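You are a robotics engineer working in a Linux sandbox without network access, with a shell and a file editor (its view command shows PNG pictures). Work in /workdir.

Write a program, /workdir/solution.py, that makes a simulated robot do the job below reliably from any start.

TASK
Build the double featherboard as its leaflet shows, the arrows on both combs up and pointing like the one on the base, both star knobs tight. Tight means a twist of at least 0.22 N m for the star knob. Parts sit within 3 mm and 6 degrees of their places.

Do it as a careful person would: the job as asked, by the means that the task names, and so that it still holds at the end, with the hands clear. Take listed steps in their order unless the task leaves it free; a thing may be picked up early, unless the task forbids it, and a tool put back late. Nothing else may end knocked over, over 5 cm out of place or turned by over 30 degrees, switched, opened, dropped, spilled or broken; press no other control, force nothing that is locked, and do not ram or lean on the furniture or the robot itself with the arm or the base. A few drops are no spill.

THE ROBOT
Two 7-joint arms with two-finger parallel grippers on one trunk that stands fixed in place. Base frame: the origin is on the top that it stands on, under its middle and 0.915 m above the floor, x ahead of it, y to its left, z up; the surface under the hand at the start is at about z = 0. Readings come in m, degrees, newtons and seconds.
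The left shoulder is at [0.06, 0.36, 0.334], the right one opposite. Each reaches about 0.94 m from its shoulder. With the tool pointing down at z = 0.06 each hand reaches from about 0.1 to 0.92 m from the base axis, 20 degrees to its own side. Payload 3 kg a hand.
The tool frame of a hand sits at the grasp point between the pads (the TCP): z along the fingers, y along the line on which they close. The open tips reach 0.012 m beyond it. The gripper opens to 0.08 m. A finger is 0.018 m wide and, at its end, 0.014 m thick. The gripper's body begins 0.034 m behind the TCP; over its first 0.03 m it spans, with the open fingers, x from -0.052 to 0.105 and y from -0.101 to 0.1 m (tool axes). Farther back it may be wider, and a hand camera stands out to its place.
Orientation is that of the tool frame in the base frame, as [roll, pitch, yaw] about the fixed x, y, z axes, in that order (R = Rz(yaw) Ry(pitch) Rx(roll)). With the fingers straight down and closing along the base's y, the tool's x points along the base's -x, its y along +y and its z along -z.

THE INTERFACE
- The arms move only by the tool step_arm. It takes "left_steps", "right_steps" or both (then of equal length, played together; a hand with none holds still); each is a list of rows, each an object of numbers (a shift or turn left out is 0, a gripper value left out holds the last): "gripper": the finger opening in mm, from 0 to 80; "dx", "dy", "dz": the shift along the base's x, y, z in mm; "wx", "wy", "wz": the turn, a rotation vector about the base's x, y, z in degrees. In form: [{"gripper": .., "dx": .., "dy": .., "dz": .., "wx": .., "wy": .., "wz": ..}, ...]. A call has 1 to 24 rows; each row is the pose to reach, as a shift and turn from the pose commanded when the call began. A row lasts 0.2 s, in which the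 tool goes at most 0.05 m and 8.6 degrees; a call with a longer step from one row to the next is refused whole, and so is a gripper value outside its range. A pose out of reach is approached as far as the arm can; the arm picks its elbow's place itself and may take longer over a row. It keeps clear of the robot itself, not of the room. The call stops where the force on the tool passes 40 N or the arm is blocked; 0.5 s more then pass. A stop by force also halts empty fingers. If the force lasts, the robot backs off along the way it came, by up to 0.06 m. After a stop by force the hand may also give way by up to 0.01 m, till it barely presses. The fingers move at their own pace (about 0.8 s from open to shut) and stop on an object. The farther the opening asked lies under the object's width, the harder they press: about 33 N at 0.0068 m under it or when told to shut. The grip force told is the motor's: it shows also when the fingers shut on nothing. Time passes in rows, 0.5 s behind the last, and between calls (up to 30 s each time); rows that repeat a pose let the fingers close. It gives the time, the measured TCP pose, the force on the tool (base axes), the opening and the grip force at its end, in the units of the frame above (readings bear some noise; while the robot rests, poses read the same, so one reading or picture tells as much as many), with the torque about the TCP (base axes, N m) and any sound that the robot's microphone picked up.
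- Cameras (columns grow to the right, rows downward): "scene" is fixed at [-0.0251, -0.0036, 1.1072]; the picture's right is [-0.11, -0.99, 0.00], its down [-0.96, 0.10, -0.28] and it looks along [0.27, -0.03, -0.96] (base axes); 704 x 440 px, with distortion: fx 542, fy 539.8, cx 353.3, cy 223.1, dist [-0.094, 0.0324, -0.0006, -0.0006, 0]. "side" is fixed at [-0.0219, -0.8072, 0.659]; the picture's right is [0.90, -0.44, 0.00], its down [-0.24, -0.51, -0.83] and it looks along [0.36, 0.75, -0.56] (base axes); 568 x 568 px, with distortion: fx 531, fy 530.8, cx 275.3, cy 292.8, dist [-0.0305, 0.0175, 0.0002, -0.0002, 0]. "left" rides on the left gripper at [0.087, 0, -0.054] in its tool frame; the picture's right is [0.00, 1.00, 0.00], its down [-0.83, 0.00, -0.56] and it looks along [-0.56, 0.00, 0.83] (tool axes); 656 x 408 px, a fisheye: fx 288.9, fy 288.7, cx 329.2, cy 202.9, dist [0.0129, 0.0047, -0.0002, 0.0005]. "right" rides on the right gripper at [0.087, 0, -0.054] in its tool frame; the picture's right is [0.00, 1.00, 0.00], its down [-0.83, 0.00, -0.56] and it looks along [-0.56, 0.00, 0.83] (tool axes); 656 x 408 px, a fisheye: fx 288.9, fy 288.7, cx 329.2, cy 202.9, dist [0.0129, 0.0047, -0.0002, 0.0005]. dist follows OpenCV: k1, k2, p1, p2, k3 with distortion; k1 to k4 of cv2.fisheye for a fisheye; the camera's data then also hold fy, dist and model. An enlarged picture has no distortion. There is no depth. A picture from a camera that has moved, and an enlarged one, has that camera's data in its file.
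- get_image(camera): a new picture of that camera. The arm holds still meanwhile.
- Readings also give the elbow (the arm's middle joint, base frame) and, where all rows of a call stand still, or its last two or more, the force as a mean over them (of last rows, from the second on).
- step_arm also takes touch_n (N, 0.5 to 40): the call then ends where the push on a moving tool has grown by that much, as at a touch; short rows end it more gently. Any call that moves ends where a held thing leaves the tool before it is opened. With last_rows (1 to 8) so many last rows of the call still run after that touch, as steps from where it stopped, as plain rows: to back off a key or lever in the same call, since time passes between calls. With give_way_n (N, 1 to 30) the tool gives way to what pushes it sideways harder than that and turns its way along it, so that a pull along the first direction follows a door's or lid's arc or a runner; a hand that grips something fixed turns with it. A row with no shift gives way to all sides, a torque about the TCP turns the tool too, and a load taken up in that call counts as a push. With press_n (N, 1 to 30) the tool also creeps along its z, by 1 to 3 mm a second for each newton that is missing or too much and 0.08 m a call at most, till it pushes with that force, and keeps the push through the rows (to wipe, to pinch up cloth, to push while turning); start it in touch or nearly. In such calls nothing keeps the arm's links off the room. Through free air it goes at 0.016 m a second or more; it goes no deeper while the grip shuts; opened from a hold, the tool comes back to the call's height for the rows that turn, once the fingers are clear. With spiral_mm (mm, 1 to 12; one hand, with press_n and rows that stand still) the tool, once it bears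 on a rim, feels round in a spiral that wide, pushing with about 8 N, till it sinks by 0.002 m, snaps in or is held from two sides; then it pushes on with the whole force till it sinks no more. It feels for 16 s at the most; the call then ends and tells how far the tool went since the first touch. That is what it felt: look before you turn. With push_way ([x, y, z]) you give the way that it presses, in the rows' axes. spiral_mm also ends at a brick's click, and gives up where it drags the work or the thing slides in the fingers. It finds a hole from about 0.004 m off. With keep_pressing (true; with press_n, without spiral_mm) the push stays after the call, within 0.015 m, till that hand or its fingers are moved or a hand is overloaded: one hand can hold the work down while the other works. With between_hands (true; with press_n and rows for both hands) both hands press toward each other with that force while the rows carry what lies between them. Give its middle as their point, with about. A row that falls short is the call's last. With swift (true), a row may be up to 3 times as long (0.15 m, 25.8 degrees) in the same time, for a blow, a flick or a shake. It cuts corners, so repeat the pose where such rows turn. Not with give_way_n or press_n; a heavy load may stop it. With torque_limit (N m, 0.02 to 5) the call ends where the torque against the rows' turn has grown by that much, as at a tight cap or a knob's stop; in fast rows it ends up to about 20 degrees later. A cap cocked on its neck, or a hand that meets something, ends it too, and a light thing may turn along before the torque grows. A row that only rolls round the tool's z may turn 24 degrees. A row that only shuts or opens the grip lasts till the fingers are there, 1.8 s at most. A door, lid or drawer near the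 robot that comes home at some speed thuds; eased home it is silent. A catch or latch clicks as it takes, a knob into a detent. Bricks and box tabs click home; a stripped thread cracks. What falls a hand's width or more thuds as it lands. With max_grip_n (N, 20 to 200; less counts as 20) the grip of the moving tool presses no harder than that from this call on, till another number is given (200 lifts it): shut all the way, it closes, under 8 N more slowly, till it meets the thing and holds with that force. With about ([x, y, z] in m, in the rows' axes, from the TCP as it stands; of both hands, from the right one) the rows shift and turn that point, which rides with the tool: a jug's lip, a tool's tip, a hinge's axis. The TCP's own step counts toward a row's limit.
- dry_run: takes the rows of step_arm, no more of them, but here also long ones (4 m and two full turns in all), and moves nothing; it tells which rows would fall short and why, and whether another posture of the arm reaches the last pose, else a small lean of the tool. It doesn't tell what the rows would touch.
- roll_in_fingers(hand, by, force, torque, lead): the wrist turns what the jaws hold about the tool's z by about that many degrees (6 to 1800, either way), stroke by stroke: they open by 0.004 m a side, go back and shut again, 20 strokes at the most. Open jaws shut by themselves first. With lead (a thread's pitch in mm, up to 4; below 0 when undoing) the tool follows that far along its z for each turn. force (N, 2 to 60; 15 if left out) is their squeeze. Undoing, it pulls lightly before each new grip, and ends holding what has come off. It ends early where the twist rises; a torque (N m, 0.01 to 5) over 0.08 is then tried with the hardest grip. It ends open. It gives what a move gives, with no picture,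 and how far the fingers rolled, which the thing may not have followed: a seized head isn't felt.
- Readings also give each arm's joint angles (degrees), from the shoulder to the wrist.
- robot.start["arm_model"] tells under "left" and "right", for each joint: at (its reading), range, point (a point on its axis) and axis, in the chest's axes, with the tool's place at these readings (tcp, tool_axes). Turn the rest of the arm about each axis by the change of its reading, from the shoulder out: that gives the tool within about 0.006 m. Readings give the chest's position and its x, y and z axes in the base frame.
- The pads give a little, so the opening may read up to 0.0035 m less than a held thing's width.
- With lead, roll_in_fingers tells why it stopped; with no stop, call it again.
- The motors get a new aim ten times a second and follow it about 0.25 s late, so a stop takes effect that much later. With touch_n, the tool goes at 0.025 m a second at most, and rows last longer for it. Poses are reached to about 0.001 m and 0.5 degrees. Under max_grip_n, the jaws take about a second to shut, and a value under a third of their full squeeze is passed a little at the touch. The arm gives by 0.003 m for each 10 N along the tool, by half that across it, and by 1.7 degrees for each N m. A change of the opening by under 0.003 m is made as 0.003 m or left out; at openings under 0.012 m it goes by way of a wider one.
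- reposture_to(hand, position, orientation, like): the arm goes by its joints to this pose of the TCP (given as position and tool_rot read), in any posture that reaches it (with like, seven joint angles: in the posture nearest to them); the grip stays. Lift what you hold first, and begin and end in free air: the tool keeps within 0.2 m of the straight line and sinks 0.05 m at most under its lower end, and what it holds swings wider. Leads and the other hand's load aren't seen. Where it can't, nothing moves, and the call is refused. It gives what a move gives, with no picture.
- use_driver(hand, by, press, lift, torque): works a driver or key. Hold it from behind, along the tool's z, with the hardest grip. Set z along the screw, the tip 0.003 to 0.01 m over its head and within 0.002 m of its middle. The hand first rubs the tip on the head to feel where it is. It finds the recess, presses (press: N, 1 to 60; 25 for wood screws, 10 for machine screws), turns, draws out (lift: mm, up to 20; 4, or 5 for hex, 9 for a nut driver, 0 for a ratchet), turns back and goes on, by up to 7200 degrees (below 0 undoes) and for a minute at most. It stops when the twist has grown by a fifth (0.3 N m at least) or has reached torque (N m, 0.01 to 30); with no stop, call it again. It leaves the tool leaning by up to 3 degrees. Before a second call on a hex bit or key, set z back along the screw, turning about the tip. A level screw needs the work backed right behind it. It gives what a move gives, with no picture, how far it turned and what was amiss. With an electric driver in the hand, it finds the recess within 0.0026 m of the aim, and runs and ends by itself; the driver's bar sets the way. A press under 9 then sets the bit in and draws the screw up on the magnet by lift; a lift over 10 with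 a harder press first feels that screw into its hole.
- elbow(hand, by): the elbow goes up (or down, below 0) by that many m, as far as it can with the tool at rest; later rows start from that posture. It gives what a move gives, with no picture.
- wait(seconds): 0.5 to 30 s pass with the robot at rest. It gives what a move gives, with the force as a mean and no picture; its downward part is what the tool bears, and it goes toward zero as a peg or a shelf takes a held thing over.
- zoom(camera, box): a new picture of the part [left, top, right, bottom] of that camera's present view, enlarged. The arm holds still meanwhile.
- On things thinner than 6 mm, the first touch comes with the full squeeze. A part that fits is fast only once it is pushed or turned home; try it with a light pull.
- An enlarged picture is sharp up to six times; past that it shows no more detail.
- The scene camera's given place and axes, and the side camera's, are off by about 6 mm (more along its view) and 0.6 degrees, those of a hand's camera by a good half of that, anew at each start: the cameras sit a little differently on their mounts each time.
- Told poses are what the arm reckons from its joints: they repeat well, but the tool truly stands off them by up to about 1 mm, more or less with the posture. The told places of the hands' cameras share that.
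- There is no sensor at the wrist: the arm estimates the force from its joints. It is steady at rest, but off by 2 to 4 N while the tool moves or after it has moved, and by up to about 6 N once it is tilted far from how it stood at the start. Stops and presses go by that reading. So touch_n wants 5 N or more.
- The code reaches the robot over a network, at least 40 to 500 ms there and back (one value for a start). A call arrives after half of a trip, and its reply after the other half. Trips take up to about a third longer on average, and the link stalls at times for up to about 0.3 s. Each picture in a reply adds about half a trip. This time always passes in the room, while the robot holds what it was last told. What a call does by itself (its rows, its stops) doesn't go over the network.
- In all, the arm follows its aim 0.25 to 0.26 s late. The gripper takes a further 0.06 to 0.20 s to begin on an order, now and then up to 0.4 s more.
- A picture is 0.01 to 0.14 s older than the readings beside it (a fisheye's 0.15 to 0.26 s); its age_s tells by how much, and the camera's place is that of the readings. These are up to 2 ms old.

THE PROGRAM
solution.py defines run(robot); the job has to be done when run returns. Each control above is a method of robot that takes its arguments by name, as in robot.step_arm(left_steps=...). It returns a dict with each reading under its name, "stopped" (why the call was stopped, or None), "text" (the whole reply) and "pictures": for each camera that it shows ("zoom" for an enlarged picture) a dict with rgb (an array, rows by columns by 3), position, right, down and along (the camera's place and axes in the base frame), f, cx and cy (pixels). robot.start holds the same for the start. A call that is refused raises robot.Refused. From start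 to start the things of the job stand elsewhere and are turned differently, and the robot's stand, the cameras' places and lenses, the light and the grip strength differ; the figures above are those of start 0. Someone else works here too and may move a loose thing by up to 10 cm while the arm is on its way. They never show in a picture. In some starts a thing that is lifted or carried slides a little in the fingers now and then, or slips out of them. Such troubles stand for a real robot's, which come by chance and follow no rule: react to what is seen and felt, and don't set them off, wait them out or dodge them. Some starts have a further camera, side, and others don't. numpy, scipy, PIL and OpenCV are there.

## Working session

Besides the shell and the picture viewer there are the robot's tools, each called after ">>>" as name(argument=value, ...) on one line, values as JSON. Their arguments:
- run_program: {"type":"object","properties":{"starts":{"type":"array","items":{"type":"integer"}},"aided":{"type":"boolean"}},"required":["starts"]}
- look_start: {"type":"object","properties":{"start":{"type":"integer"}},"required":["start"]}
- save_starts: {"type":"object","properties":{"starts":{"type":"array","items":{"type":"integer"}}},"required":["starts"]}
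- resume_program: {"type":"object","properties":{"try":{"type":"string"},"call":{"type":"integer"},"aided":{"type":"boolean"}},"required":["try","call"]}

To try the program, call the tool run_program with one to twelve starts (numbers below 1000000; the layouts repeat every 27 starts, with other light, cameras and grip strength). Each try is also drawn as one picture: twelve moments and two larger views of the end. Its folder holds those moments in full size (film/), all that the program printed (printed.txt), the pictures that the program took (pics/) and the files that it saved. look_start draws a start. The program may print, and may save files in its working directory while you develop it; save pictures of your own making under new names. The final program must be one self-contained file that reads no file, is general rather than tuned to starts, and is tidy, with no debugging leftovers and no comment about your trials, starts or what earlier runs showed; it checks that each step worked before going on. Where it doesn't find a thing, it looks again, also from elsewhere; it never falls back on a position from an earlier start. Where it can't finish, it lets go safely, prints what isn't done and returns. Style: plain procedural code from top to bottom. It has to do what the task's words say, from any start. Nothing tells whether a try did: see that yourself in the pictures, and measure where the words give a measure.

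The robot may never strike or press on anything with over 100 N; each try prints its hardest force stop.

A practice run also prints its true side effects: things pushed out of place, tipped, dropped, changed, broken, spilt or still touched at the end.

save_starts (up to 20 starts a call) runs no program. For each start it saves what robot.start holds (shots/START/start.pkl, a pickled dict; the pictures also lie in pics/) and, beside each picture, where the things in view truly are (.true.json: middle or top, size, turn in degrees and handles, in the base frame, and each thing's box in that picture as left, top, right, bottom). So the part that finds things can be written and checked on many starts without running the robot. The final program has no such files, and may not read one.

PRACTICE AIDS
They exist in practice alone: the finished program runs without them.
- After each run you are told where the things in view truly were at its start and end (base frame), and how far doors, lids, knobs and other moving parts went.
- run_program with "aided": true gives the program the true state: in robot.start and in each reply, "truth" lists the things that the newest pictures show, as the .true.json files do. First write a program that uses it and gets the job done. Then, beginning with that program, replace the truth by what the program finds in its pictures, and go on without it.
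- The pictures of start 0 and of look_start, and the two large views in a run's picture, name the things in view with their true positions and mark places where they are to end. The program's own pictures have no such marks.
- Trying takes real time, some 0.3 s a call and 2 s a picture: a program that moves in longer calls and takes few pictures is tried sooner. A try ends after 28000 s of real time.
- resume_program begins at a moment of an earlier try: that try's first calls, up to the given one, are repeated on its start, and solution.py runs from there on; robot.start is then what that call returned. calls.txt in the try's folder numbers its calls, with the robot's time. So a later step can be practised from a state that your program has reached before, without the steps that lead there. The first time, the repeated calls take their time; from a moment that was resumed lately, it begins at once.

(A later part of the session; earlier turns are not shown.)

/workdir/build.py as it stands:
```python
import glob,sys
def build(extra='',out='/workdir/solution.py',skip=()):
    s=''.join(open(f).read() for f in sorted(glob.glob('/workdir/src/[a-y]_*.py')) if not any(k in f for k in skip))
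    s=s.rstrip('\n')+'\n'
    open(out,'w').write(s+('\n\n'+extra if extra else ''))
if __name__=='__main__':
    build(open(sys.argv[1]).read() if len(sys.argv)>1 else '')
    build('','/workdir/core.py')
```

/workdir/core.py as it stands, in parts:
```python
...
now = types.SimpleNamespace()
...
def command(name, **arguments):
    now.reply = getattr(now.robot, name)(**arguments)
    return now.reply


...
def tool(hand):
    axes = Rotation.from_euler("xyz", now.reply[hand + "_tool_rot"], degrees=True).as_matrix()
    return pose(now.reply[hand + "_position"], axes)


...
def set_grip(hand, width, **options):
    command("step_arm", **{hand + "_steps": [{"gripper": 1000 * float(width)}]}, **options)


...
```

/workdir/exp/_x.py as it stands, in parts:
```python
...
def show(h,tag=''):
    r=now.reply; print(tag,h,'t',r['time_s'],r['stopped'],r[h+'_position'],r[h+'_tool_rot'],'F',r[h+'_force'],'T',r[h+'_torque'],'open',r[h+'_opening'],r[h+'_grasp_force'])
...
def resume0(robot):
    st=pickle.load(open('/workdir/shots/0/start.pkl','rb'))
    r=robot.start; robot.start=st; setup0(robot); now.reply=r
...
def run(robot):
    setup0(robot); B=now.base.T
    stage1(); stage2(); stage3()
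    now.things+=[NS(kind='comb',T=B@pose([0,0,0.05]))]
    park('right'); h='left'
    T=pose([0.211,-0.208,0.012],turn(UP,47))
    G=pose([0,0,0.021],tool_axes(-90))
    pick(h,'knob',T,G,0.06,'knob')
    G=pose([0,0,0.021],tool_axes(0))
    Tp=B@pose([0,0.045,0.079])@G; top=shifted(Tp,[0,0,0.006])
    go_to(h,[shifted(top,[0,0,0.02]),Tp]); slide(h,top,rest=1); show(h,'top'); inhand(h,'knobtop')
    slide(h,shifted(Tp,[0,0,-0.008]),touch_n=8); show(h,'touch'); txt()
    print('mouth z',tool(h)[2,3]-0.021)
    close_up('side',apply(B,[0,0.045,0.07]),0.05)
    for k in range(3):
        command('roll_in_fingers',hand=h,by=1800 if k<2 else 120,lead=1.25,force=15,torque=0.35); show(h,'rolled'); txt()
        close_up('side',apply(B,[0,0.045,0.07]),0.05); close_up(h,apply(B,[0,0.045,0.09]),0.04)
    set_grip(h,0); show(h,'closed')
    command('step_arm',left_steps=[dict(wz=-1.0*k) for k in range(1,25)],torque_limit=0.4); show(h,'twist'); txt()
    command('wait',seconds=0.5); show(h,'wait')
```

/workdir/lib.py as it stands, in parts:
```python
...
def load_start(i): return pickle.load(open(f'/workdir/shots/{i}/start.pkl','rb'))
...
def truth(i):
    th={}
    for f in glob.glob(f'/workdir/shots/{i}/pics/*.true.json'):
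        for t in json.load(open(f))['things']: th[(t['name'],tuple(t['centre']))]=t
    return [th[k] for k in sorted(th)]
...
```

>>> run_program(starts=[0])

```text
start 0: the program crashed; ended at 54 s after 27 calls; force stops 1, the hardest at 40 N; side effects: none; picture: runs/012_start0/film.png
truly, at the start (base frame, m): maple featherboard comb middle [0.285, 0.234, 0.027], turned -90.0 degrees; aluminium spacer middle [0.45, -0.34, 0.022], turned -113.0 degrees; brass washer middle [0.27, -0.235, 0.021], turned 180.0 degrees; maple featherboard comb middle [0.415, 0.234, 0.027], turned -90.0 degrees; aluminium spacer middle [0.311, -0.369, 0.022], turned -108.0 degrees; brass washer middle [0.36, -0.235, 0.021], turned 180.0 degrees; star knob middle [0.211, -0.208, 0.024], turned -163.0 degrees; star knob middle [0.367, -0.086, 0.024], turned 94.0 degrees; trivet leaflet middle [0.631, -0.2, 0.133], turned -90.0 degrees; fixings box latch middle [0.464, -0.691, 0.141], turned to 0.0 degrees (shut 0.0, open 100.0); ear defenders middle [0.58, -0.516, 0.041], turned -90.0 degrees; featherboard leaflet middle [0.638, 0.24, 0.133], turned -91.0 degrees; steel bench weight middle [0.32, -0.641, 0.101], turned -90.0 degrees; dowel box lid middle [0.32, -0.641, 0.068], turned -96.0 degrees; blue kit board middle [0.36, 0.0, 0.01], turned -90.0 degrees; featherboard base middle [0.287, 0.0, 0.051], turned -90.0 degrees
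truly, at the end (base frame, m): maple featherboard comb middle [0.326, 0.0, 0.035], turned -90.0 degrees; aluminium spacer middle [0.451, -0.327, 0.023], turned 173.0 degrees; brass washer middle [0.27, -0.235, 0.021], turned 180.0 degrees; maple featherboard comb middle [0.415, 0.234, 0.027], turned -90.0 degrees; aluminium spacer middle [0.311, -0.369, 0.022], turned -108.0 degrees; brass washer middle [0.36, -0.235, 0.021], turned 180.0 degrees; star knob middle [0.211, -0.208, 0.024], turned -163.0 degrees; star knob middle [0.368, -0.086, 0.024], turned 91.0 degrees; featherboard base middle [0.287, 0.0, 0.051], turned -90.0 degrees; blue kit board middle [0.36, 0.0, 0.01], turned -90.0 degrees; featherboard leaflet middle [0.638, 0.24, 0.133], turned -91.0 degrees; trivet leaflet middle [0.631, -0.2, 0.133], turned -90.0 degrees
truly, parts that move: fixings box latch turns from 0 (shut) to 100 (open) degrees: 0 at the start, 0 to 0 on the way, 0 at the end
0.3399, 0.0291] [-180.0, 0.1, 179.9] F [0.3, -0.8, 0.1] T [0.01, -0.24, 0.08] open 0.0399 0.0
   err [0.3 0.1 0.1]
closed right t 38.6 None [0.4501, -0.34, 0.0292] [-180.0, 0.1, 179.9] F [0.2, -0.9, 0.2] T [0.03, -0.24, 0.05] open 0.0211 33.0
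lifted right t 40.1 stopped in row 3 (right hand): the held thing left the tool; the commanded pose is now the measured one [0.4498, -0.3397, 0.0795] [179.9, -0.3, -179.7] F [-0.5, -0.1, 0.6] T [-0.1, -0.23, -0.1] open 0.0 25.6
   inhand spacer0 [-0.3044  0.0002 -0.3139] [-0.0013 -0.0104 -0.    ] (np.float64(0.04157446909920454), 14)
top right t 44.9 None [0.3117, 0.0449, 0.1134] [179.9, 0.0, -180.0] F [0.1, -0.4, 0.3] T [-0.01, -0.14, 0.14] open 0.0 25.7
   err [ 0.2 -0.1  0.4]
   inhand spacer_top0 [-0.2103  0.0016 -0.2564] [ 0.0005  0.4486 -0.    ] (np.float64(0.15925864717768898), 14)
placed right t 47.4 stopped in row 1 (right hand): the force on the tool changed by as much as was asked; the commanded pose now lies on the row's line, as far along as the tool got [0.3118, 0.0448, 0.1026] [180.0, -0.1, -180.0] F [-0.7, 0.1, 0.6] T [-0.1, -0.19, 0.03] open 0.0 25.2
   err [ 0.3 -0.2 43.6]
spiral right t 53.3 stopped in row 3 (right hand): the force on the tool passed its limit at 40 N (the readings are from after the stop); the commanded pose is now the measured one [0.31, 0.0475, 0.1028] [180.0, 0.0, -180.0] F [-0.4, -0.7, 2.1] T [-0.02, -0.12, 0.0] open 0.0 25.7
about the tool's z of: [60.0, -310.0]
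the right tool went since the first touch: [-0.0019, 0.0026, 0.0]
chest position: [0.0, -0.0, 0.334]
chest axes: [[1.0, 0.0, 0.0], [0.0, 1.0, 0.0], [0.0, 0.0, 1.0]]
stops so far: 1, the hardest at 40 N
stopped in row 3 (right hand): the force on the tool passed its limit at 40 N (the readings are from after the stop); the commanded pose is now the measured one
   err [-1.5  2.5 43.8]
Traceback (most recent call last):
  File "solution.py", line 917, in run
    stage1(); stage2(); stage3()
    ~~~~~~^^
  File "solution.py", line 865, in stage1
    top=insert(h,shifted(B@pose([0,y,PLATE+COMB])@G,off),0.054,f'spacer_top{i}')
  File "solution.py", line 852, in insert
    if tool(h)[2,3]>Tp[2,3]+0.006: raise Trouble('not in')
                                   ^^^^^^^^^^^^^^^^^^^^^^^
<run_path>.Trouble: not in
```

```bash
cd /workdir && tail -22 runs/012_start0/printed.txt; ls runs/012_start0/pics | tail -16
```

```text
spiral right t 53.3 stopped in row 3 (right hand): the force on the tool passed its limit at 40 N (the readings are from after the stop); the commanded pose is now the measured one [0.31, 0.0475, 0.1028] [180.0, 0.0, -180.0] F [-0.4, -0.7, 2.1] T [-0.02, -0.12, 0.0] open 0.0 25.7
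about the tool's z of: [60.0, -310.0]
the right tool went since the first touch: [-0.0019, 0.0026, 0.0]
chest position: [0.0, -0.0, 0.334]
chest axes: [[1.0, 0.0, 0.0], [0.0, 1.0, 0.0], [0.0, 0.0, 1.0]]
stops so far: 1, the hardest at 40 N
stopped in row 3 (right hand): the force on the tool passed its limit at 40 N (the readings are from after the stop); the commanded pose is now the measured one
   err [-1.5  2.5 43.8]
Traceback (most recent call last):
  File "solution.py", line 917, in run
    stage1(); stage2(); stage3()
    ~~~~~~^^
  File "solution.py", line 865, in stage1
    top=insert(h,shifted(B@pose([0,y,PLATE+COMB])@G,off),0.054,f'spacer_top{i}')
  File "solution.py", line 852, in insert
    if tool(h)[2,3]>Tp[2,3]+0.006: raise Trouble('not in')
                                   ^^^^^^^^^^^^^^^^^^^^^^^
<run_path>.Trouble: not in
000_left.json
000_left.png
000_right.json
000_right.png
000_scene.json
000_scene.png
000_side.json
000_side.png
010_right.json
010_right.png
015_right.json
015_right.png
028_zoom.json
028_zoom.png
032_zoom.json
032_zoom.png
```

```bash
cd /workdir && sed -i "s/close_up('side',apply(B,\[0,0.045,0.07\]),0.05)/close_up('scene',apply(B,[0,0.045,0.07]),0.1)/" exp/t1.py && cat exp/common.py exp/phys2lib.py exp/t1.py > exp/_x.py; python3 build.py exp/_x.py; python3 -c "
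from lib import *
for i in range(27):
    t=truth(i); s=load_start(i); p=s['pictures']['scene']
    b=[x for x in t if x['name']=='blue kit board'][0]; c=[x for x in t if x['name']=='featherboard base'][0]
    print(i,b['centre'],b['yaw'],b['foot_top_z'],c['centre'],c['foot_top_z'],np.round(p['position'],2),round(p['f']),p['rgb'].shape,'side' in s['pictures'],s['left_position'],s['right_position'])
"
```

```text
0 [0.36, 0.0, 0.01] -90.0 [0.0, 0.02] [0.287, 0.0, 0.051] [0.012, 0.091] [-0.03 -0.    1.11] 542 (440, 704, 3) True [0.5875, -0.0189, 0.3166] [0.4434, -0.4318, 0.3632]
1 [0.36, 0.0, 0.01] -90.0 [0.0, 0.02] [0.287, 0.0, 0.051] [0.012, 0.091] [0.   0.07 1.04] 542 (440, 704, 3) True [0.6524, 0.1217, 0.3237] [0.4734, -0.288, 0.2664]
2 [0.36, 0.0, 0.01] -90.0 [0.0, 0.02] [0.287, 0.0, 0.051] [0.012, 0.091] [-0.1  -0.01  0.89] 392 (440, 704, 3) True [0.5157, 0.1824, 0.285] [0.6191, -0.3214, 0.2836]Traceback (most recent call last):
  File "<string>", line 5, in <module>
    b=[x for x in t if x['name']=='blue kit board'][0]; c=[x for x in t if x['name']=='featherboard base'][0]
      ~~~~~~~~~~~~~~~~~~~~~~~~~~~~~~~~~~~~~~~~~~~~~^^^
IndexError: list index out of range
```

>>> run_program(starts=[27])

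```text
start 27: the program ran to its end; ended at 391 s after 140 calls; force stops 0; side effects: feather knob0 is still touched; picture: runs/013_start27/film.png
truly, at the start (base frame, m): maple featherboard comb middle [0.285, 0.234, 0.027], turned -90.0 degrees; aluminium spacer middle [0.45, -0.34, 0.022], turned -113.0 degrees; brass washer middle [0.27, -0.235, 0.021], turned 180.0 degrees; maple featherboard comb middle [0.415, 0.234, 0.027], turned -90.0 degrees; aluminium spacer middle [0.311, -0.369, 0.022], turned -108.0 degrees; brass washer middle [0.36, -0.235, 0.021], turned 180.0 degrees; star knob middle [0.211, -0.208, 0.024], turned -163.0 degrees; star knob middle [0.367, -0.086, 0.024], turned 94.0 degrees; trivet leaflet middle [0.631, -0.2, 0.133], turned -90.0 degrees; ear defenders middle [0.58, -0.516, 0.041], turned -90.0 degrees; steel bench weight middle [0.32, -0.641, 0.101], turned -90.0 degrees; dowel box lid middle [0.32, -0.641, 0.068], turned -96.0 degrees; fixings box latch middle [0.464, -0.691, 0.141], turned to 0.0 degrees (shut 0.0, open 100.0); featherboard leaflet middle [0.638, 0.24, 0.133], turned -91.0 degrees; dowel box middle [0.32, -0.641, 0.03], turned -96.0 degrees; blue kit board middle [0.36, 0.0, 0.01], turned -90.0 degrees
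truly, at the end (base frame, m): maple featherboard comb middle [0.324, 0.003, 0.035], turned -89.0 degrees; aluminium spacer middle [0.307, 0.049, 0.052], turned -106.0 degrees; brass washer middle [0.307, 0.049, 0.077], turned 47.0 degrees; maple featherboard comb middle [0.324, 0.002, 0.069], turned -89.0 degrees; aluminium spacer middle [0.309, -0.042, 0.052], turned -107.0 degrees; brass washer middle [0.309, -0.042, 0.077], turned -179.0 degrees; star knob middle [0.308, 0.048, 0.09], turned -139.0 degrees; star knob middle [0.368, -0.086, 0.024], turned 91.0 degrees; featherboard base middle [0.285, 0.003, 0.051], turned -89.0 degrees; blue kit board middle [0.36, 0.0, 0.01], turned -90.0 degrees; fixings box latch middle [0.464, -0.691, 0.141], turned to 0.0 degrees (shut 0.0, open 100.0); steel bench weight middle [0.32, -0.641, 0.101], turned -90.0 degrees; dowel box lid middle [0.32, -0.641, 0.068], turned -96.0 degrees; ear defenders middle [0.58, -0.516, 0.041], turned -90.0 degrees; featherboard leaflet middle [0.638, 0.24, 0.133], turned -91.0 degrees; dowel box middle [0.32, -0.641, 0.03], turned -96.0 degrees
truly, parts that move: fixings box latch turns from 0 (shut) to 100 (open) degrees: 0 at the start, 0 to 0 on the way, 0 at the end
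] open 0.0225 41.9
   err [0.3 0.1 1.7]
at grasp left t 218.7 None [0.2118, -0.2084, 0.0334] [179.8, -0.1, 136.9] F [0.7, 0.0, 0.5] T [-0.13, 0.15, 0.11] open 0.0601 0.1
   err [ 0.8 -0.4  0.4]
closed left t 219.8 None [0.2115, -0.2081, 0.0336] [-179.9, 0.4, 136.9] F [1.3, -0.6, 0.0] T [-0.07, 0.2, 0.11] open 0.0388 42.2
lifted left t 221.2 None [0.211, -0.2078, 0.083] [179.9, -0.1, 136.9] F [0.3, 0.1, -0.4] T [-0.12, 0.17, 0.02] open 0.0388 41.8
   inhand knob [ 1.449  -0.0191 -0.5888] [-0.2403  1.8704 -0.6095] (np.float64(0.11986227403410217), 165)
top left t 226.1 None [0.3098, 0.0453, 0.1178] [-179.9, -0.1, 179.9] F [-0.9, -0.4, 0.6] T [0.0, 0.09, -0.01] open 0.0388 42.6
   inhand knobtop [ 1.0177 -0.0688 -0.4944] [-0.5452  0.02    0.2355] (np.float64(0.11449902321655743), 163)
touch left t 228.1 stopped in row 1 (left hand): the force on the tool changed by as much as was asked; the commanded pose now lies on the row's line, as far along as the tool got [0.3103, 0.0449, 0.107] [180.0, 0.0, 179.9] F [1.1, -0.4, 1.7] T [0.06, 0.23, -0.01] open 0.0388 42.4
   | left joints allow a turn about the tool's z of: [300.0, -60.0] | stopped in row 1 (left hand): the force on the tool changed by as much as was asked; the commanded pose now lies on the row's line, as far along as the tool got
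mouth z 0.086
rolled left t 298.4 None [0.3083, 0.0475, 0.1029] [179.7, -0.2, -100.5] F [-0.3, 0.0, -0.1] T [-0.08, -0.02, -0.01] open 0.0601 0.0
   | fingers rolled: 1180.0 | strokes: 7
rolled left t 365.9 None [0.308, 0.0477, 0.0988] [-179.8, 0.0, -100.8] F [1.4, -0.2, -0.1] T [0.0, 0.15, 0.01] open 0.0601 0.1
   | fingers rolled: 900.0 | strokes: 6
rolled left t 384.3 None [0.3082, 0.0485, 0.0986] [-179.8, 0.0, -101.0] F [1.2, -1.9, 1.0] T [0.16, 0.24, -0.03] open 0.0594 0.0
   | fingers rolled: 120.0 | strokes: 2
closed left t 386.8 None [0.3082, 0.0485, 0.0986] [-179.8, 0.0, -101.0] F [1.6, -1.8, 1.0] T [0.16, 0.28, -0.03] open 0.036 42.1
twist left t 390.1 stopped in row 8 (left hand): the torque grew by the amount asked; the commanded pose is now the measured one [0.3086, 0.0494, 0.0986] [-179.9, 0.2, -107.8] F [-1.9, 1.5, 6.0] T [0.38, 0.16, -0.19] open 0.0353 41.7
   | left joints allow a turn about the tool's z of: [20.0, -350.0] | stopped in row 8 (left hand): the torque grew by the amount asked; the commanded pose is now the measured one
wait left t 391.3 None [0.3084, 0.0495, 0.0986] [-179.9, 0.2, -107.7] F [-1.4, -0.8, 0.6] T [0.11, 0.22, 0.18] open 0.0353 41.5
```

```bash
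cd /workdir && tail -22 runs/013_start27/printed.txt; ls runs/013_start27/pics | tail -16
```

```text
placed right t 203.5 None [0.3103, -0.0449, 0.0882] [180.0, 0.0, 179.8] F [-2.0, -0.4, 4.7] T [-0.03, -0.31, -0.06] open 0.0225 41.9
   err [0.3 0.1 1.7]
at grasp left t 218.7 None [0.2118, -0.2084, 0.0334] [179.8, -0.1, 136.9] F [0.7, 0.0, 0.5] T [-0.13, 0.15, 0.11] open 0.0601 0.1
   err [ 0.8 -0.4  0.4]
closed left t 219.8 None [0.2115, -0.2081, 0.0336] [-179.9, 0.4, 136.9] F [1.3, -0.6, 0.0] T [-0.07, 0.2, 0.11] open 0.0388 42.2
lifted left t 221.2 None [0.211, -0.2078, 0.083] [179.9, -0.1, 136.9] F [0.3, 0.1, -0.4] T [-0.12, 0.17, 0.02] open 0.0388 41.8
   inhand knob [ 1.449  -0.0191 -0.5888] [-0.2403  1.8704 -0.6095] (np.float64(0.11986227403410217), 165)
top left t 226.1 None [0.3098, 0.0453, 0.1178] [-179.9, -0.1, 179.9] F [-0.9, -0.4, 0.6] T [0.0, 0.09, -0.01] open 0.0388 42.6
   inhand knobtop [ 1.0177 -0.0688 -0.4944] [-0.5452  0.02    0.2355] (np.float64(0.11449902321655743), 163)
touch left t 228.1 stopped in row 1 (left hand): the force on the tool changed by as much as was asked; the commanded pose now lies on the row's line, as far along as the tool got [0.3103, 0.0449, 0.107] [180.0, 0.0, 179.9] F [1.1, -0.4, 1.7] T [0.06, 0.23, -0.01] open 0.0388 42.4
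   | left joints allow a turn about the tool's z of: [300.0, -60.0] | stopped in row 1 (left hand): the force on the tool changed by as much as was asked; the commanded pose now lies on the row's line, as far along as the tool got
mouth z 0.086
rolled left t 298.4 None [0.3083, 0.0475, 0.1029] [179.7, -0.2, -100.5] F [-0.3, 0.0, -0.1] T [-0.08, -0.02, -0.01] open 0.0601 0.0
   | fingers rolled: 1180.0 | strokes: 7
rolled left t 365.9 None [0.308, 0.0477, 0.0988] [-179.8, 0.0, -100.8] F [1.4, -0.2, -0.1] T [0.0, 0.15, 0.01] open 0.0601 0.1
   | fingers rolled: 900.0 | strokes: 6
rolled left t 384.3 None [0.3082, 0.0485, 0.0986] [-179.8, 0.0, -101.0] F [1.2, -1.9, 1.0] T [0.16, 0.24, -0.03] open 0.0594 0.0
   | fingers rolled: 120.0 | strokes: 2
closed left t 386.8 None [0.3082, 0.0485, 0.0986] [-179.8, 0.0, -101.0] F [1.6, -1.8, 1.0] T [0.16, 0.28, -0.03] open 0.036 42.1
twist left t 390.1 stopped in row 8 (left hand): the torque grew by the amount asked; the commanded pose is now the measured one [0.3086, 0.0494, 0.0986] [-179.9, 0.2, -107.8] F [-1.9, 1.5, 6.0] T [0.38, 0.16, -0.19] open 0.0353 41.7
   | left joints allow a turn about the tool's z of: [20.0, -350.0] | stopped in row 8 (left hand): the torque grew by the amount asked; the commanded pose is now the measured one
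wait left t 391.3 None [0.3084, 0.0495, 0.0986] [-179.9, 0.2, -107.7] F [-1.4, -0.8, 0.6] T [0.11, 0.22, 0.18] open 0.0353 41.5
153_zoom.json
153_zoom.png
155_zoom.json
155_zoom.png
158_zoom.json
158_zoom.png
159_zoom.json
159_zoom.png
162_zoom.json
162_zoom.png
163_zoom.json
163_zoom.png
165_zoom.json
165_zoom.png
166_zoom.json
166_zoom.png
```

```bash
cd /workdir && tail -18 runs/013_start27/calls.txt; cat > exp/t1.py <<'EOF'
def txt():
    print('   |',' | '.join(l for l in now.reply['text'].split('\n') if not any(l.startswith(k) for k in ('left_','right_','chest','time_s'))))
def tr():
    command('wait',seconds=0.5); show('left','  wait')
    r=now.robot.get_image(camera='side' if 0 else 'scene')
    for t in r.get('truth',[]):
        if any(k in t['name'] for k in ('base','knob','comb')): print('     ',t['name'],t['centre'],t['yaw'],{k:v for k,v in t.items() if k not in ('name','centre','yaw','size','tilt','foot_top_z','box')})
def run(robot):
    resume0(robot); h='left'; show(h,'start'); tr()
    for k in range(8):
        set_grip(h,0); show(h,'closed')
        command('step_arm',left_steps=[dict(wz=-24.0*k,dz=-1.25*24*k/360) for k in range(1,11)]+[dict(wz=-240.0,dz=-1.25*240/360)],torque_limit=0.2) if 0 else None
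        rows=[dict(wz=-20.0*k,dz=-1.25*20*k/360) for k in range(1,16)]
        t0=tool(h)
        command('step_arm',left_steps=rows,torque_limit=0.2); show(h,'stroke'); txt()
        if now.reply['stopped']: break
        set_grip(h,0.05)
        command('step_arm',left_steps=[dict(wz=20.0*k) for k in range(1,16)]); show(h,'back')
    tr()
    for k in range(3):
        command('step_arm',left_steps=[dict(wz=-1.5*k) for k in range(1,25)],torque_limit=0.3); show(h,'twist'); txt(); tr()
EOF
cat exp/common.py exp/phys2lib.py exp/t1.py > exp/_x.py; python3 build.py exp/_x.py
```

```text
119 223.8 s reposture_to
120 224.9 s reposture_to
121 226.1 s step_arm
122 226.3 s zoom
123 228.1 s step_arm
124 228.2 s zoom
125 298.4 s roll_in_fingers
126 298.6 s zoom
127 298.9 s zoom
128 365.9 s roll_in_fingers
129 366.1 s zoom
130 366.4 s zoom
131 384.3 s roll_in_fingers
132 384.5 s zoom
133 384.9 s zoom
134 386.8 s step_arm
135 390.1 s step_arm
136 391.3 s wait
```

>>> resume_program(try="013_start27", call=123, aided=true)

```text
start 27: the program ran to its end; ended at 265 s after 19 calls; force stops 0; side effects: feather knob0 is still touched; picture: runs/014_start27/film.png
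truly, at the start (base frame, m): maple featherboard comb middle [0.285, 0.234, 0.027], turned -90.0 degrees; aluminium spacer middle [0.45, -0.34, 0.022], turned -113.0 degrees; brass washer middle [0.27, -0.235, 0.021], turned 180.0 degrees; maple featherboard comb middle [0.415, 0.234, 0.027], turned -90.0 degrees; aluminium spacer middle [0.311, -0.369, 0.022], turned -108.0 degrees; brass washer middle [0.36, -0.235, 0.021], turned 180.0 degrees; star knob middle [0.211, -0.208, 0.024], turned -163.0 degrees; star knob middle [0.367, -0.086, 0.024], turned 94.0 degrees; trivet leaflet middle [0.631, -0.2, 0.133], turned -90.0 degrees; ear defenders middle [0.58, -0.516, 0.041], turned -90.0 degrees; steel bench weight middle [0.32, -0.641, 0.101], turned -90.0 degrees; dowel box lid middle [0.32, -0.641, 0.068], turned -96.0 degrees; fixings box latch middle [0.464, -0.691, 0.141], turned to 0.0 degrees (shut 0.0, open 100.0); featherboard leaflet middle [0.638, 0.24, 0.133], turned -91.0 degrees; dowel box middle [0.32, -0.641, 0.03], turned -96.0 degrees; blue kit board middle [0.36, 0.0, 0.01], turned -90.0 degrees
truly, at the end (base frame, m): maple featherboard comb middle [0.326, 0.001, 0.035], turned -90.0 degrees; aluminium spacer middle [0.309, 0.046, 0.052], turned -107.0 degrees; brass washer middle [0.31, 0.046, 0.079], turned 170.0 degrees; maple featherboard comb middle [0.326, 0.001, 0.068], turned -90.0 degrees; aluminium spacer middle [0.31, -0.044, 0.052], turned -107.0 degrees; brass washer middle [0.311, -0.044, 0.079], turned -179.0 degrees; star knob middle [0.31, 0.046, 0.096], turned 166.0 degrees; star knob middle [0.368, -0.086, 0.024], turned 91.0 degrees; featherboard base middle [0.287, 0.001, 0.051], turned -90.0 degrees; blue kit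 board middle [0.36, 0.0, 0.01], turned -90.0 degrees; fixings box latch middle [0.464, -0.691, 0.141], turned to 0.0 degrees (shut 0.0, open 100.0); steel bench weight middle [0.32, -0.641, 0.101], turned -90.0 degrees; dowel box lid middle [0.32, -0.641, 0.068], turned -96.0 degrees; ear defenders middle [0.58, -0.516, 0.041], turned -90.0 degrees; featherboard leaflet middle [0.638, 0.24, 0.133], turned -91.0 degrees; dowel box middle [0.32, -0.641, 0.03], turned -96.0 degrees
truly, parts that move: fixings box latch turns from 0 (shut) to 100 (open) degrees: 0 at the start, 0 to 0 on the way, 0 at the end
anded pose is now the measured one [0.3105, 0.0455, 0.106] [-180.0, 0.2, 153.8] F [0.5, 0.5, -0.4] T [-0.12, 0.17, 0.11] open 0.0388 41.4
   | left joints allow a turn about the tool's z of: [280.0, -90.0] | stopped in row 3 (left hand): the torque grew by the amount asked; the commanded pose is now the measured one
  wait left t 243.3 None [0.3105, 0.0455, 0.106] [180.0, 0.3, 153.7] F [0.5, 0.3, -0.4] T [-0.13, 0.19, 0.11] open 0.0388 41.8
      maple featherboard comb [0.326, 0.001, 0.035] -90.0 {}
      maple featherboard comb [0.326, 0.001, 0.068] -90.0 {}
      star knob [0.31, 0.046, 0.096] -86.0 {}
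      star knob [0.368, -0.086, 0.024] 91.0 {}
      featherboard base [0.287, 0.001, 0.051] -90.0 {}
twist left t 249.1 None [0.3101, 0.0451, 0.1057] [-180.0, 0.3, 117.5] F [0.3, -1.1, 0.6] T [-0.01, 0.2, 0.12] open 0.0388 42.4
   | left joints allow a turn about the tool's z of: [240.0, -120.0]
  wait left t 250.3 None [0.3101, 0.0451, 0.1057] [-180.0, 0.3, 117.5] F [0.2, -1.4, 0.3] T [-0.02, 0.22, 0.1] open 0.0388 42.0
      maple featherboard comb [0.326, 0.001, 0.035] -90.0 {}
      maple featherboard comb [0.326, 0.001, 0.068] -90.0 {}
      star knob [0.31, 0.046, 0.096] -123.0 {}
      star knob [0.368, -0.086, 0.024] 91.0 {}
      featherboard base [0.287, 0.001, 0.051] -90.0 {}
twist left t 256.1 None [0.3098, 0.0451, 0.1056] [-179.9, 0.2, 81.6] F [-2.3, -1.4, 0.7] T [0.01, 0.26, 0.06] open 0.0388 41.8
   | left joints allow a turn about the tool's z of: [210.0, -160.0]
  wait left t 257.3 None [0.3098, 0.0451, 0.1056] [-179.9, 0.2, 81.6] F [-2.6, -1.4, 0.6] T [0.0, 0.23, 0.04] open 0.0388 42.2
      maple featherboard comb [0.326, 0.001, 0.035] -90.0 {}
      maple featherboard comb [0.326, 0.001, 0.068] -90.0 {}
      star knob [0.31, 0.046, 0.096] -158.0 {}
      star knob [0.368, -0.086, 0.024] 91.0 {}
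      featherboard base [0.287, 0.001, 0.051] -90.0 {}
twist left t 263.2 None [0.3096, 0.0453, 0.1055] [-179.8, 0.3, 45.7] F [-3.3, -0.3, 0.7] T [-0.09, 0.14, 0.05] open 0.0388 42.4
   | left joints allow a turn about the tool's z of: [170.0, -200.0]
  wait left t 264.4 None [0.3096, 0.0453, 0.1055] [-179.8, 0.3, 45.7] F [-3.3, -0.3, 0.5] T [-0.09, 0.13, 0.03] open 0.0388 42.4
      maple featherboard comb [0.326, 0.001, 0.035] -90.0 {}
      maple featherboard comb [0.326, 0.001, 0.068] -90.0 {}
      star knob [0.31, 0.046, 0.096] 166.0 {}
      star knob [0.368, -0.086, 0.024] 91.0 {}
      featherboard base [0.287, 0.001, 0.051] -90.0 {}
```

```bash
cd /workdir && cat runs/014_start27/printed.txt
```

```text
start left t 225.2 stopped in row 1 (left hand): the force on the tool changed by as much as was asked; the commanded pose now lies on the row's line, as far along as the tool got [0.31, 0.0453, 0.1072] [180.0, 0.1, 179.9] F [0.6, -0.5, 0.6] T [0.03, 0.12, 0.07] open 0.0388 42.0
  wait left t 226.6 None [0.31, 0.0453, 0.1072] [180.0, 0.1, 179.9] F [0.9, -0.3, 0.5] T [0.04, 0.14, 0.05] open 0.0388 41.8
      maple featherboard comb [0.326, 0.0, 0.035] -90.0 {}
      maple featherboard comb [0.326, 0.0, 0.068] -90.0 {}
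      star knob [0.31, 0.045, 0.097] -120.0 {}
      star knob [0.368, -0.086, 0.024] 91.0 {}
      featherboard base [0.287, 0.0, 0.051] -90.0 {}
closed left t 227.9 None [0.31, 0.0453, 0.1072] [180.0, 0.1, 179.9] F [0.9, -0.4, 0.1] T [0.04, 0.14, 0.07] open 0.0388 42.3
stroke left t 233.9 None [0.3099, 0.0464, 0.1061] [-180.0, 0.4, -119.9] F [-0.8, 3.0, -1.5] T [0.01, 0.03, 0.01] open 0.0388 42.0
   | left joints allow a turn about the tool's z of: [0.0, -360.0]
back left t 239.2 None [0.3106, 0.045, 0.107] [-179.9, 0.4, -179.7] F [0.2, 0.0, 0.0] T [0.02, 0.2, -0.13] open 0.0498 0.1
closed left t 240.8 None [0.3106, 0.0459, 0.1061] [179.9, 0.3, -179.7] F [3.4, 2.9, 0.1] T [0.1, 0.15, -0.13] open 0.0388 41.7
stroke left t 242.1 stopped in row 3 (left hand): the torque grew by the amount asked; the commanded pose is now the measured one [0.3105, 0.0455, 0.106] [-180.0, 0.2, 153.8] F [0.5, 0.5, -0.4] T [-0.12, 0.17, 0.11] open 0.0388 41.4
   | left joints allow a turn about the tool's z of: [280.0, -90.0] | stopped in row 3 (left hand): the torque grew by the amount asked; the commanded pose is now the measured one
  wait left t 243.3 None [0.3105, 0.0455, 0.106] [180.0, 0.3, 153.7] F [0.5, 0.3, -0.4] T [-0.13, 0.19, 0.11] open 0.0388 41.8
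      maple featherboard comb [0.326, 0.001, 0.035] -90.0 {}
      maple featherboard comb [0.326, 0.001, 0.068] -90.0 {}
      star knob [0.31, 0.046, 0.096] -86.0 {}
      star knob [0.368, -0.086, 0.024] 91.0 {}
      featherboard base [0.287, 0.001, 0.051] -90.0 {}
twist left t 249.1 None [0.3101, 0.0451, 0.1057] [-180.0, 0.3, 117.5] F [0.3, -1.1, 0.6] T [-0.01, 0.2, 0.12] open 0.0388 42.4
   | left joints allow a turn about the tool's z of: [240.0, -120.0]
  wait left t 250.3 None [0.3101, 0.0451, 0.1057] [-180.0, 0.3, 117.5] F [0.2, -1.4, 0.3] T [-0.02, 0.22, 0.1] open 0.0388 42.0
      maple featherboard comb [0.326, 0.001, 0.035] -90.0 {}
      maple featherboard comb [0.326, 0.001, 0.068] -90.0 {}
      star knob [0.31, 0.046, 0.096] -123.0 {}
      star knob [0.368, -0.086, 0.024] 91.0 {}
      featherboard base [0.287, 0.001, 0.051] -90.0 {}
twist left t 256.1 None [0.3098, 0.0451, 0.1056] [-179.9, 0.2, 81.6] F [-2.3, -1.4, 0.7] T [0.01, 0.26, 0.06] open 0.0388 41.8
   | left joints allow a turn about the tool's z of: [210.0, -160.0]
  wait left t 257.3 None [0.3098, 0.0451, 0.1056] [-179.9, 0.2, 81.6] F [-2.6, -1.4, 0.6] T [0.0, 0.23, 0.04] open 0.0388 42.2
      maple featherboard comb [0.326, 0.001, 0.035] -90.0 {}
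      maple featherboard comb [0.326, 0.001, 0.068] -90.0 {}
      star knob [0.31, 0.046, 0.096] -158.0 {}
      star knob [0.368, -0.086, 0.024] 91.0 {}
      featherboard base [0.287, 0.001, 0.051] -90.0 {}
twist left t 263.2 None [0.3096, 0.0453, 0.1055] [-179.8, 0.3, 45.7] F [-3.3, -0.3, 0.7] T [-0.09, 0.14, 0.05] open 0.0388 42.4
   | left joints allow a turn about the tool's z of: [170.0, -200.0]
  wait left t 264.4 None [0.3096, 0.0453, 0.1055] [-179.8, 0.3, 45.7] F [-3.3, -0.3, 0.5] T [-0.09, 0.13, 0.03] open 0.0388 42.4
      maple featherboard comb [0.326, 0.001, 0.035] -90.0 {}
      maple featherboard comb [0.326, 0.001, 0.068] -90.0 {}
      star knob [0.31, 0.046, 0.096] 166.0 {}
      star knob [0.368, -0.086, 0.024] 91.0 {}
      featherboard base [0.287, 0.001, 0.051] -90.0 {}
```

```bash
cd /workdir && cat > exp/t1.py <<'EOF'
def txt():
    print('   |',' | '.join(l for l in now.reply['text'].split('\n') if not any(l.startswith(k) for k in ('left_','right_','chest','time_s'))))
def tr():
    r=now.robot.get_image(camera='scene')
    print('     ',[(t['name'][-4:],t['centre'],t['yaw'],t['tilt']) for t in r.get('truth',[]) if any(k in t['name'] for k in ('base','knob','comb','washer')) and t['centre'][2]>0.03])
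def run(robot):
    resume0(robot); h='left'; show(h,'start'); tr()
    for k in range(9):
        set_grip(h,0)
        rows=[dict(wz=-20.0*k,dz=-1.25*20*k/360) for k in range(1,16)]
        T0=tool(h)
        command('step_arm',left_steps=rows,torque_limit=0.4); show(h,'stroke')
        if now.reply['stopped']: break
        set_grip(h,0.05)
        command('step_arm',left_steps=[dict(wz=20.0*k) for k in range(1,16)]); show(h,'back')
    tr()
    for k in range(14):
        command('step_arm',left_steps=[dict(wz=-1.0*k) for k in (1,2,3,4,4,4)]); show(h,'twist'); tr()
        if now.reply['left_torque'][2]>1.2: break
EOF
cat exp/common.py exp/phys2lib.py exp/t1.py > exp/_x.py; python3 build.py exp/_x.py
```

```text
(no output)
```

>>> resume_program(try="013_start27", call=123, aided=true)

```text
start 27: the program ran to its end; ended at 336 s after 60 calls; force stops 0; side effects: feather knob0 is still touched; picture: runs/015_start27/film.png
truly, at the start (base frame, m): maple featherboard comb middle [0.285, 0.234, 0.027], turned -90.0 degrees; aluminium spacer middle [0.45, -0.34, 0.022], turned -113.0 degrees; brass washer middle [0.27, -0.235, 0.021], turned 180.0 degrees; maple featherboard comb middle [0.415, 0.234, 0.027], turned -90.0 degrees; aluminium spacer middle [0.311, -0.369, 0.022], turned -108.0 degrees; brass washer middle [0.36, -0.235, 0.021], turned 180.0 degrees; star knob middle [0.211, -0.208, 0.024], turned -163.0 degrees; star knob middle [0.367, -0.086, 0.024], turned 94.0 degrees; trivet leaflet middle [0.631, -0.2, 0.133], turned -90.0 degrees; ear defenders middle [0.58, -0.516, 0.041], turned -90.0 degrees; steel bench weight middle [0.32, -0.641, 0.101], turned -90.0 degrees; dowel box lid middle [0.32, -0.641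, 0.068], turned -96.0 degrees; fixings box latch middle [0.464, -0.691, 0.141], turned to 0.0 degrees (shut 0.0, open 100.0); featherboard leaflet middle [0.638, 0.24, 0.133], turned -91.0 degrees; dowel box middle [0.32, -0.641, 0.03], turned -96.0 degrees; blue kit board middle [0.36, 0.0, 0.01], turned -90.0 degrees
truly, at the end (base frame, m): maple featherboard comb middle [0.311, -0.003, 0.035], turned -108.0 degrees; aluminium spacer middle [0.309, 0.045, 0.052], turned -125.0 degrees; brass washer middle [0.309, 0.045, 0.077], turned 137.0 degrees; maple featherboard comb middle [0.31, -0.003, 0.069], turned -108.0 degrees; aluminium spacer middle [0.282, -0.041, 0.052], turned -125.0 degrees; brass washer middle [0.282, -0.04, 0.077], turned 163.0 degrees; star knob middle [0.31, 0.045, 0.09], turned -172.0 degrees; star knob middle [0.368, -0.086, 0.024], turned 91.0 degrees; featherboard base middle [0.274, 0.009, 0.051], turned -108.0 degrees; blue kit board middle [0.36, 0.0, 0.01], turned -90.0 degrees; fixings box latch middle [0.464, -0.691, 0.141], turned to 0.0 degrees (shut 0.0, open 100.0); steel bench weight middle [0.32, -0.641, 0.101], turned -90.0 degrees; dowel box lid middle [0.32, -0.641, 0.068], turned -96.0 degrees; ear defenders middle [0.58, -0.516, 0.041], turned -90.0 degrees; featherboard leaflet middle [0.638, 0.24, 0.133], turned -91.0 degrees; dowel box middle [0.32, -0.641, 0.03], turned -96.0 degrees
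truly, parts that move: fixings box latch turns from 0 (shut) to 100 (open) degrees: 0 at the start, 0 to 0 on the way, 0 at the end
('sher', [0.303, -0.044, 0.077], 176.0, 0), ('knob', [0.31, 0.045, 0.09], -151.0, 0), ('base', [0.284, 0.002, 0.051], -94.0, 0)]
twist left t 324.3 None [0.3107, 0.0459, 0.0999] [180.0, -0.2, 56.8] F [5.0, -1.1, -0.3] T [0.07, 0.24, 0.4] open 0.0351 34.9
      [('comb', [0.322, -0.002, 0.035], -95.0, 0), ('sher', [0.31, 0.045, 0.077], 150.0, 0), ('comb', [0.321, -0.001, 0.069], -95.0, 0), ('sher', [0.302, -0.044, 0.077], 175.0, 0), ('knob', [0.31, 0.045, 0.09], -154.0, 0), ('base', [0.283, 0.002, 0.051], -95.0, 0)]
twist left t 326.6 None [0.3107, 0.0456, 0.0999] [-179.9, -0.2, 52.8] F [0.8, -2.5, -0.1] T [0.05, 0.0, 0.43] open 0.0351 35.0
      [('comb', [0.32, -0.002, 0.035], -97.0, 0), ('sher', [0.309, 0.045, 0.077], 148.0, 0), ('comb', [0.319, -0.002, 0.069], -97.0, 0), ('sher', [0.299, -0.044, 0.077], 174.0, 0), ('knob', [0.31, 0.045, 0.09], -157.0, 0), ('base', [0.282, 0.003, 0.051], -97.0, 0)]
twist left t 328.8 None [0.3109, 0.0459, 0.0998] [-180.0, -0.1, 48.6] F [0.7, -3.4, 0.0] T [-0.06, -0.22, 0.12] open 0.0351 35.0
      [('comb', [0.318, -0.002, 0.035], -100.0, 0), ('sher', [0.309, 0.045, 0.077], 145.0, 0), ('comb', [0.317, -0.002, 0.069], -100.0, 0), ('sher', [0.295, -0.043, 0.077], 171.0, 0), ('knob', [0.31, 0.045, 0.09], -161.0, 0), ('base', [0.28, 0.004, 0.051], -99.0, 0)]
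twist left t 331.0 None [0.3111, 0.0458, 0.0998] [180.0, -0.1, 44.7] F [2.7, -2.5, -0.1] T [0.17, 0.54, 0.31] open 0.0351 35.4
      [('comb', [0.316, -0.003, 0.035], -102.0, 0), ('sher', [0.309, 0.045, 0.077], 143.0, 0), ('comb', [0.315, -0.002, 0.069], -102.0, 0), ('sher', [0.291, -0.042, 0.077], 169.0, 0), ('knob', [0.31, 0.045, 0.09], -165.0, 0), ('base', [0.278, 0.006, 0.051], -102.0, 0)]
twist left t 333.2 None [0.3108, 0.0454, 0.0999] [179.9, 0.0, 41.0] F [2.9, -1.7, -0.3] T [-0.28, 0.39, 0.37] open 0.0351 35.5
      [('comb', [0.314, -0.003, 0.035], -105.0, 0), ('sher', [0.309, 0.045, 0.077], 140.0, 0), ('comb', [0.313, -0.003, 0.069], -105.0, 0), ('sher', [0.287, -0.042, 0.077], 166.0, 0), ('knob', [0.31, 0.045, 0.09], -168.0, 0), ('base', [0.276, 0.007, 0.051], -105.0, 0)]
twist left t 335.5 None [0.3107, 0.0457, 0.0998] [-180.0, 0.1, 36.8] F [1.2, -2.6, -1.3] T [0.17, 0.42, 0.49] open 0.0353 36.0
      [('comb', [0.311, -0.003, 0.035], -108.0, 0), ('sher', [0.309, 0.045, 0.077], 137.0, 0), ('comb', [0.31, -0.003, 0.069], -108.0, 0), ('sher', [0.282, -0.04, 0.077], 163.0, 0), ('knob', [0.31, 0.045, 0.09], -172.0, 0), ('base', [0.274, 0.009, 0.051], -108.0, 0)]
```

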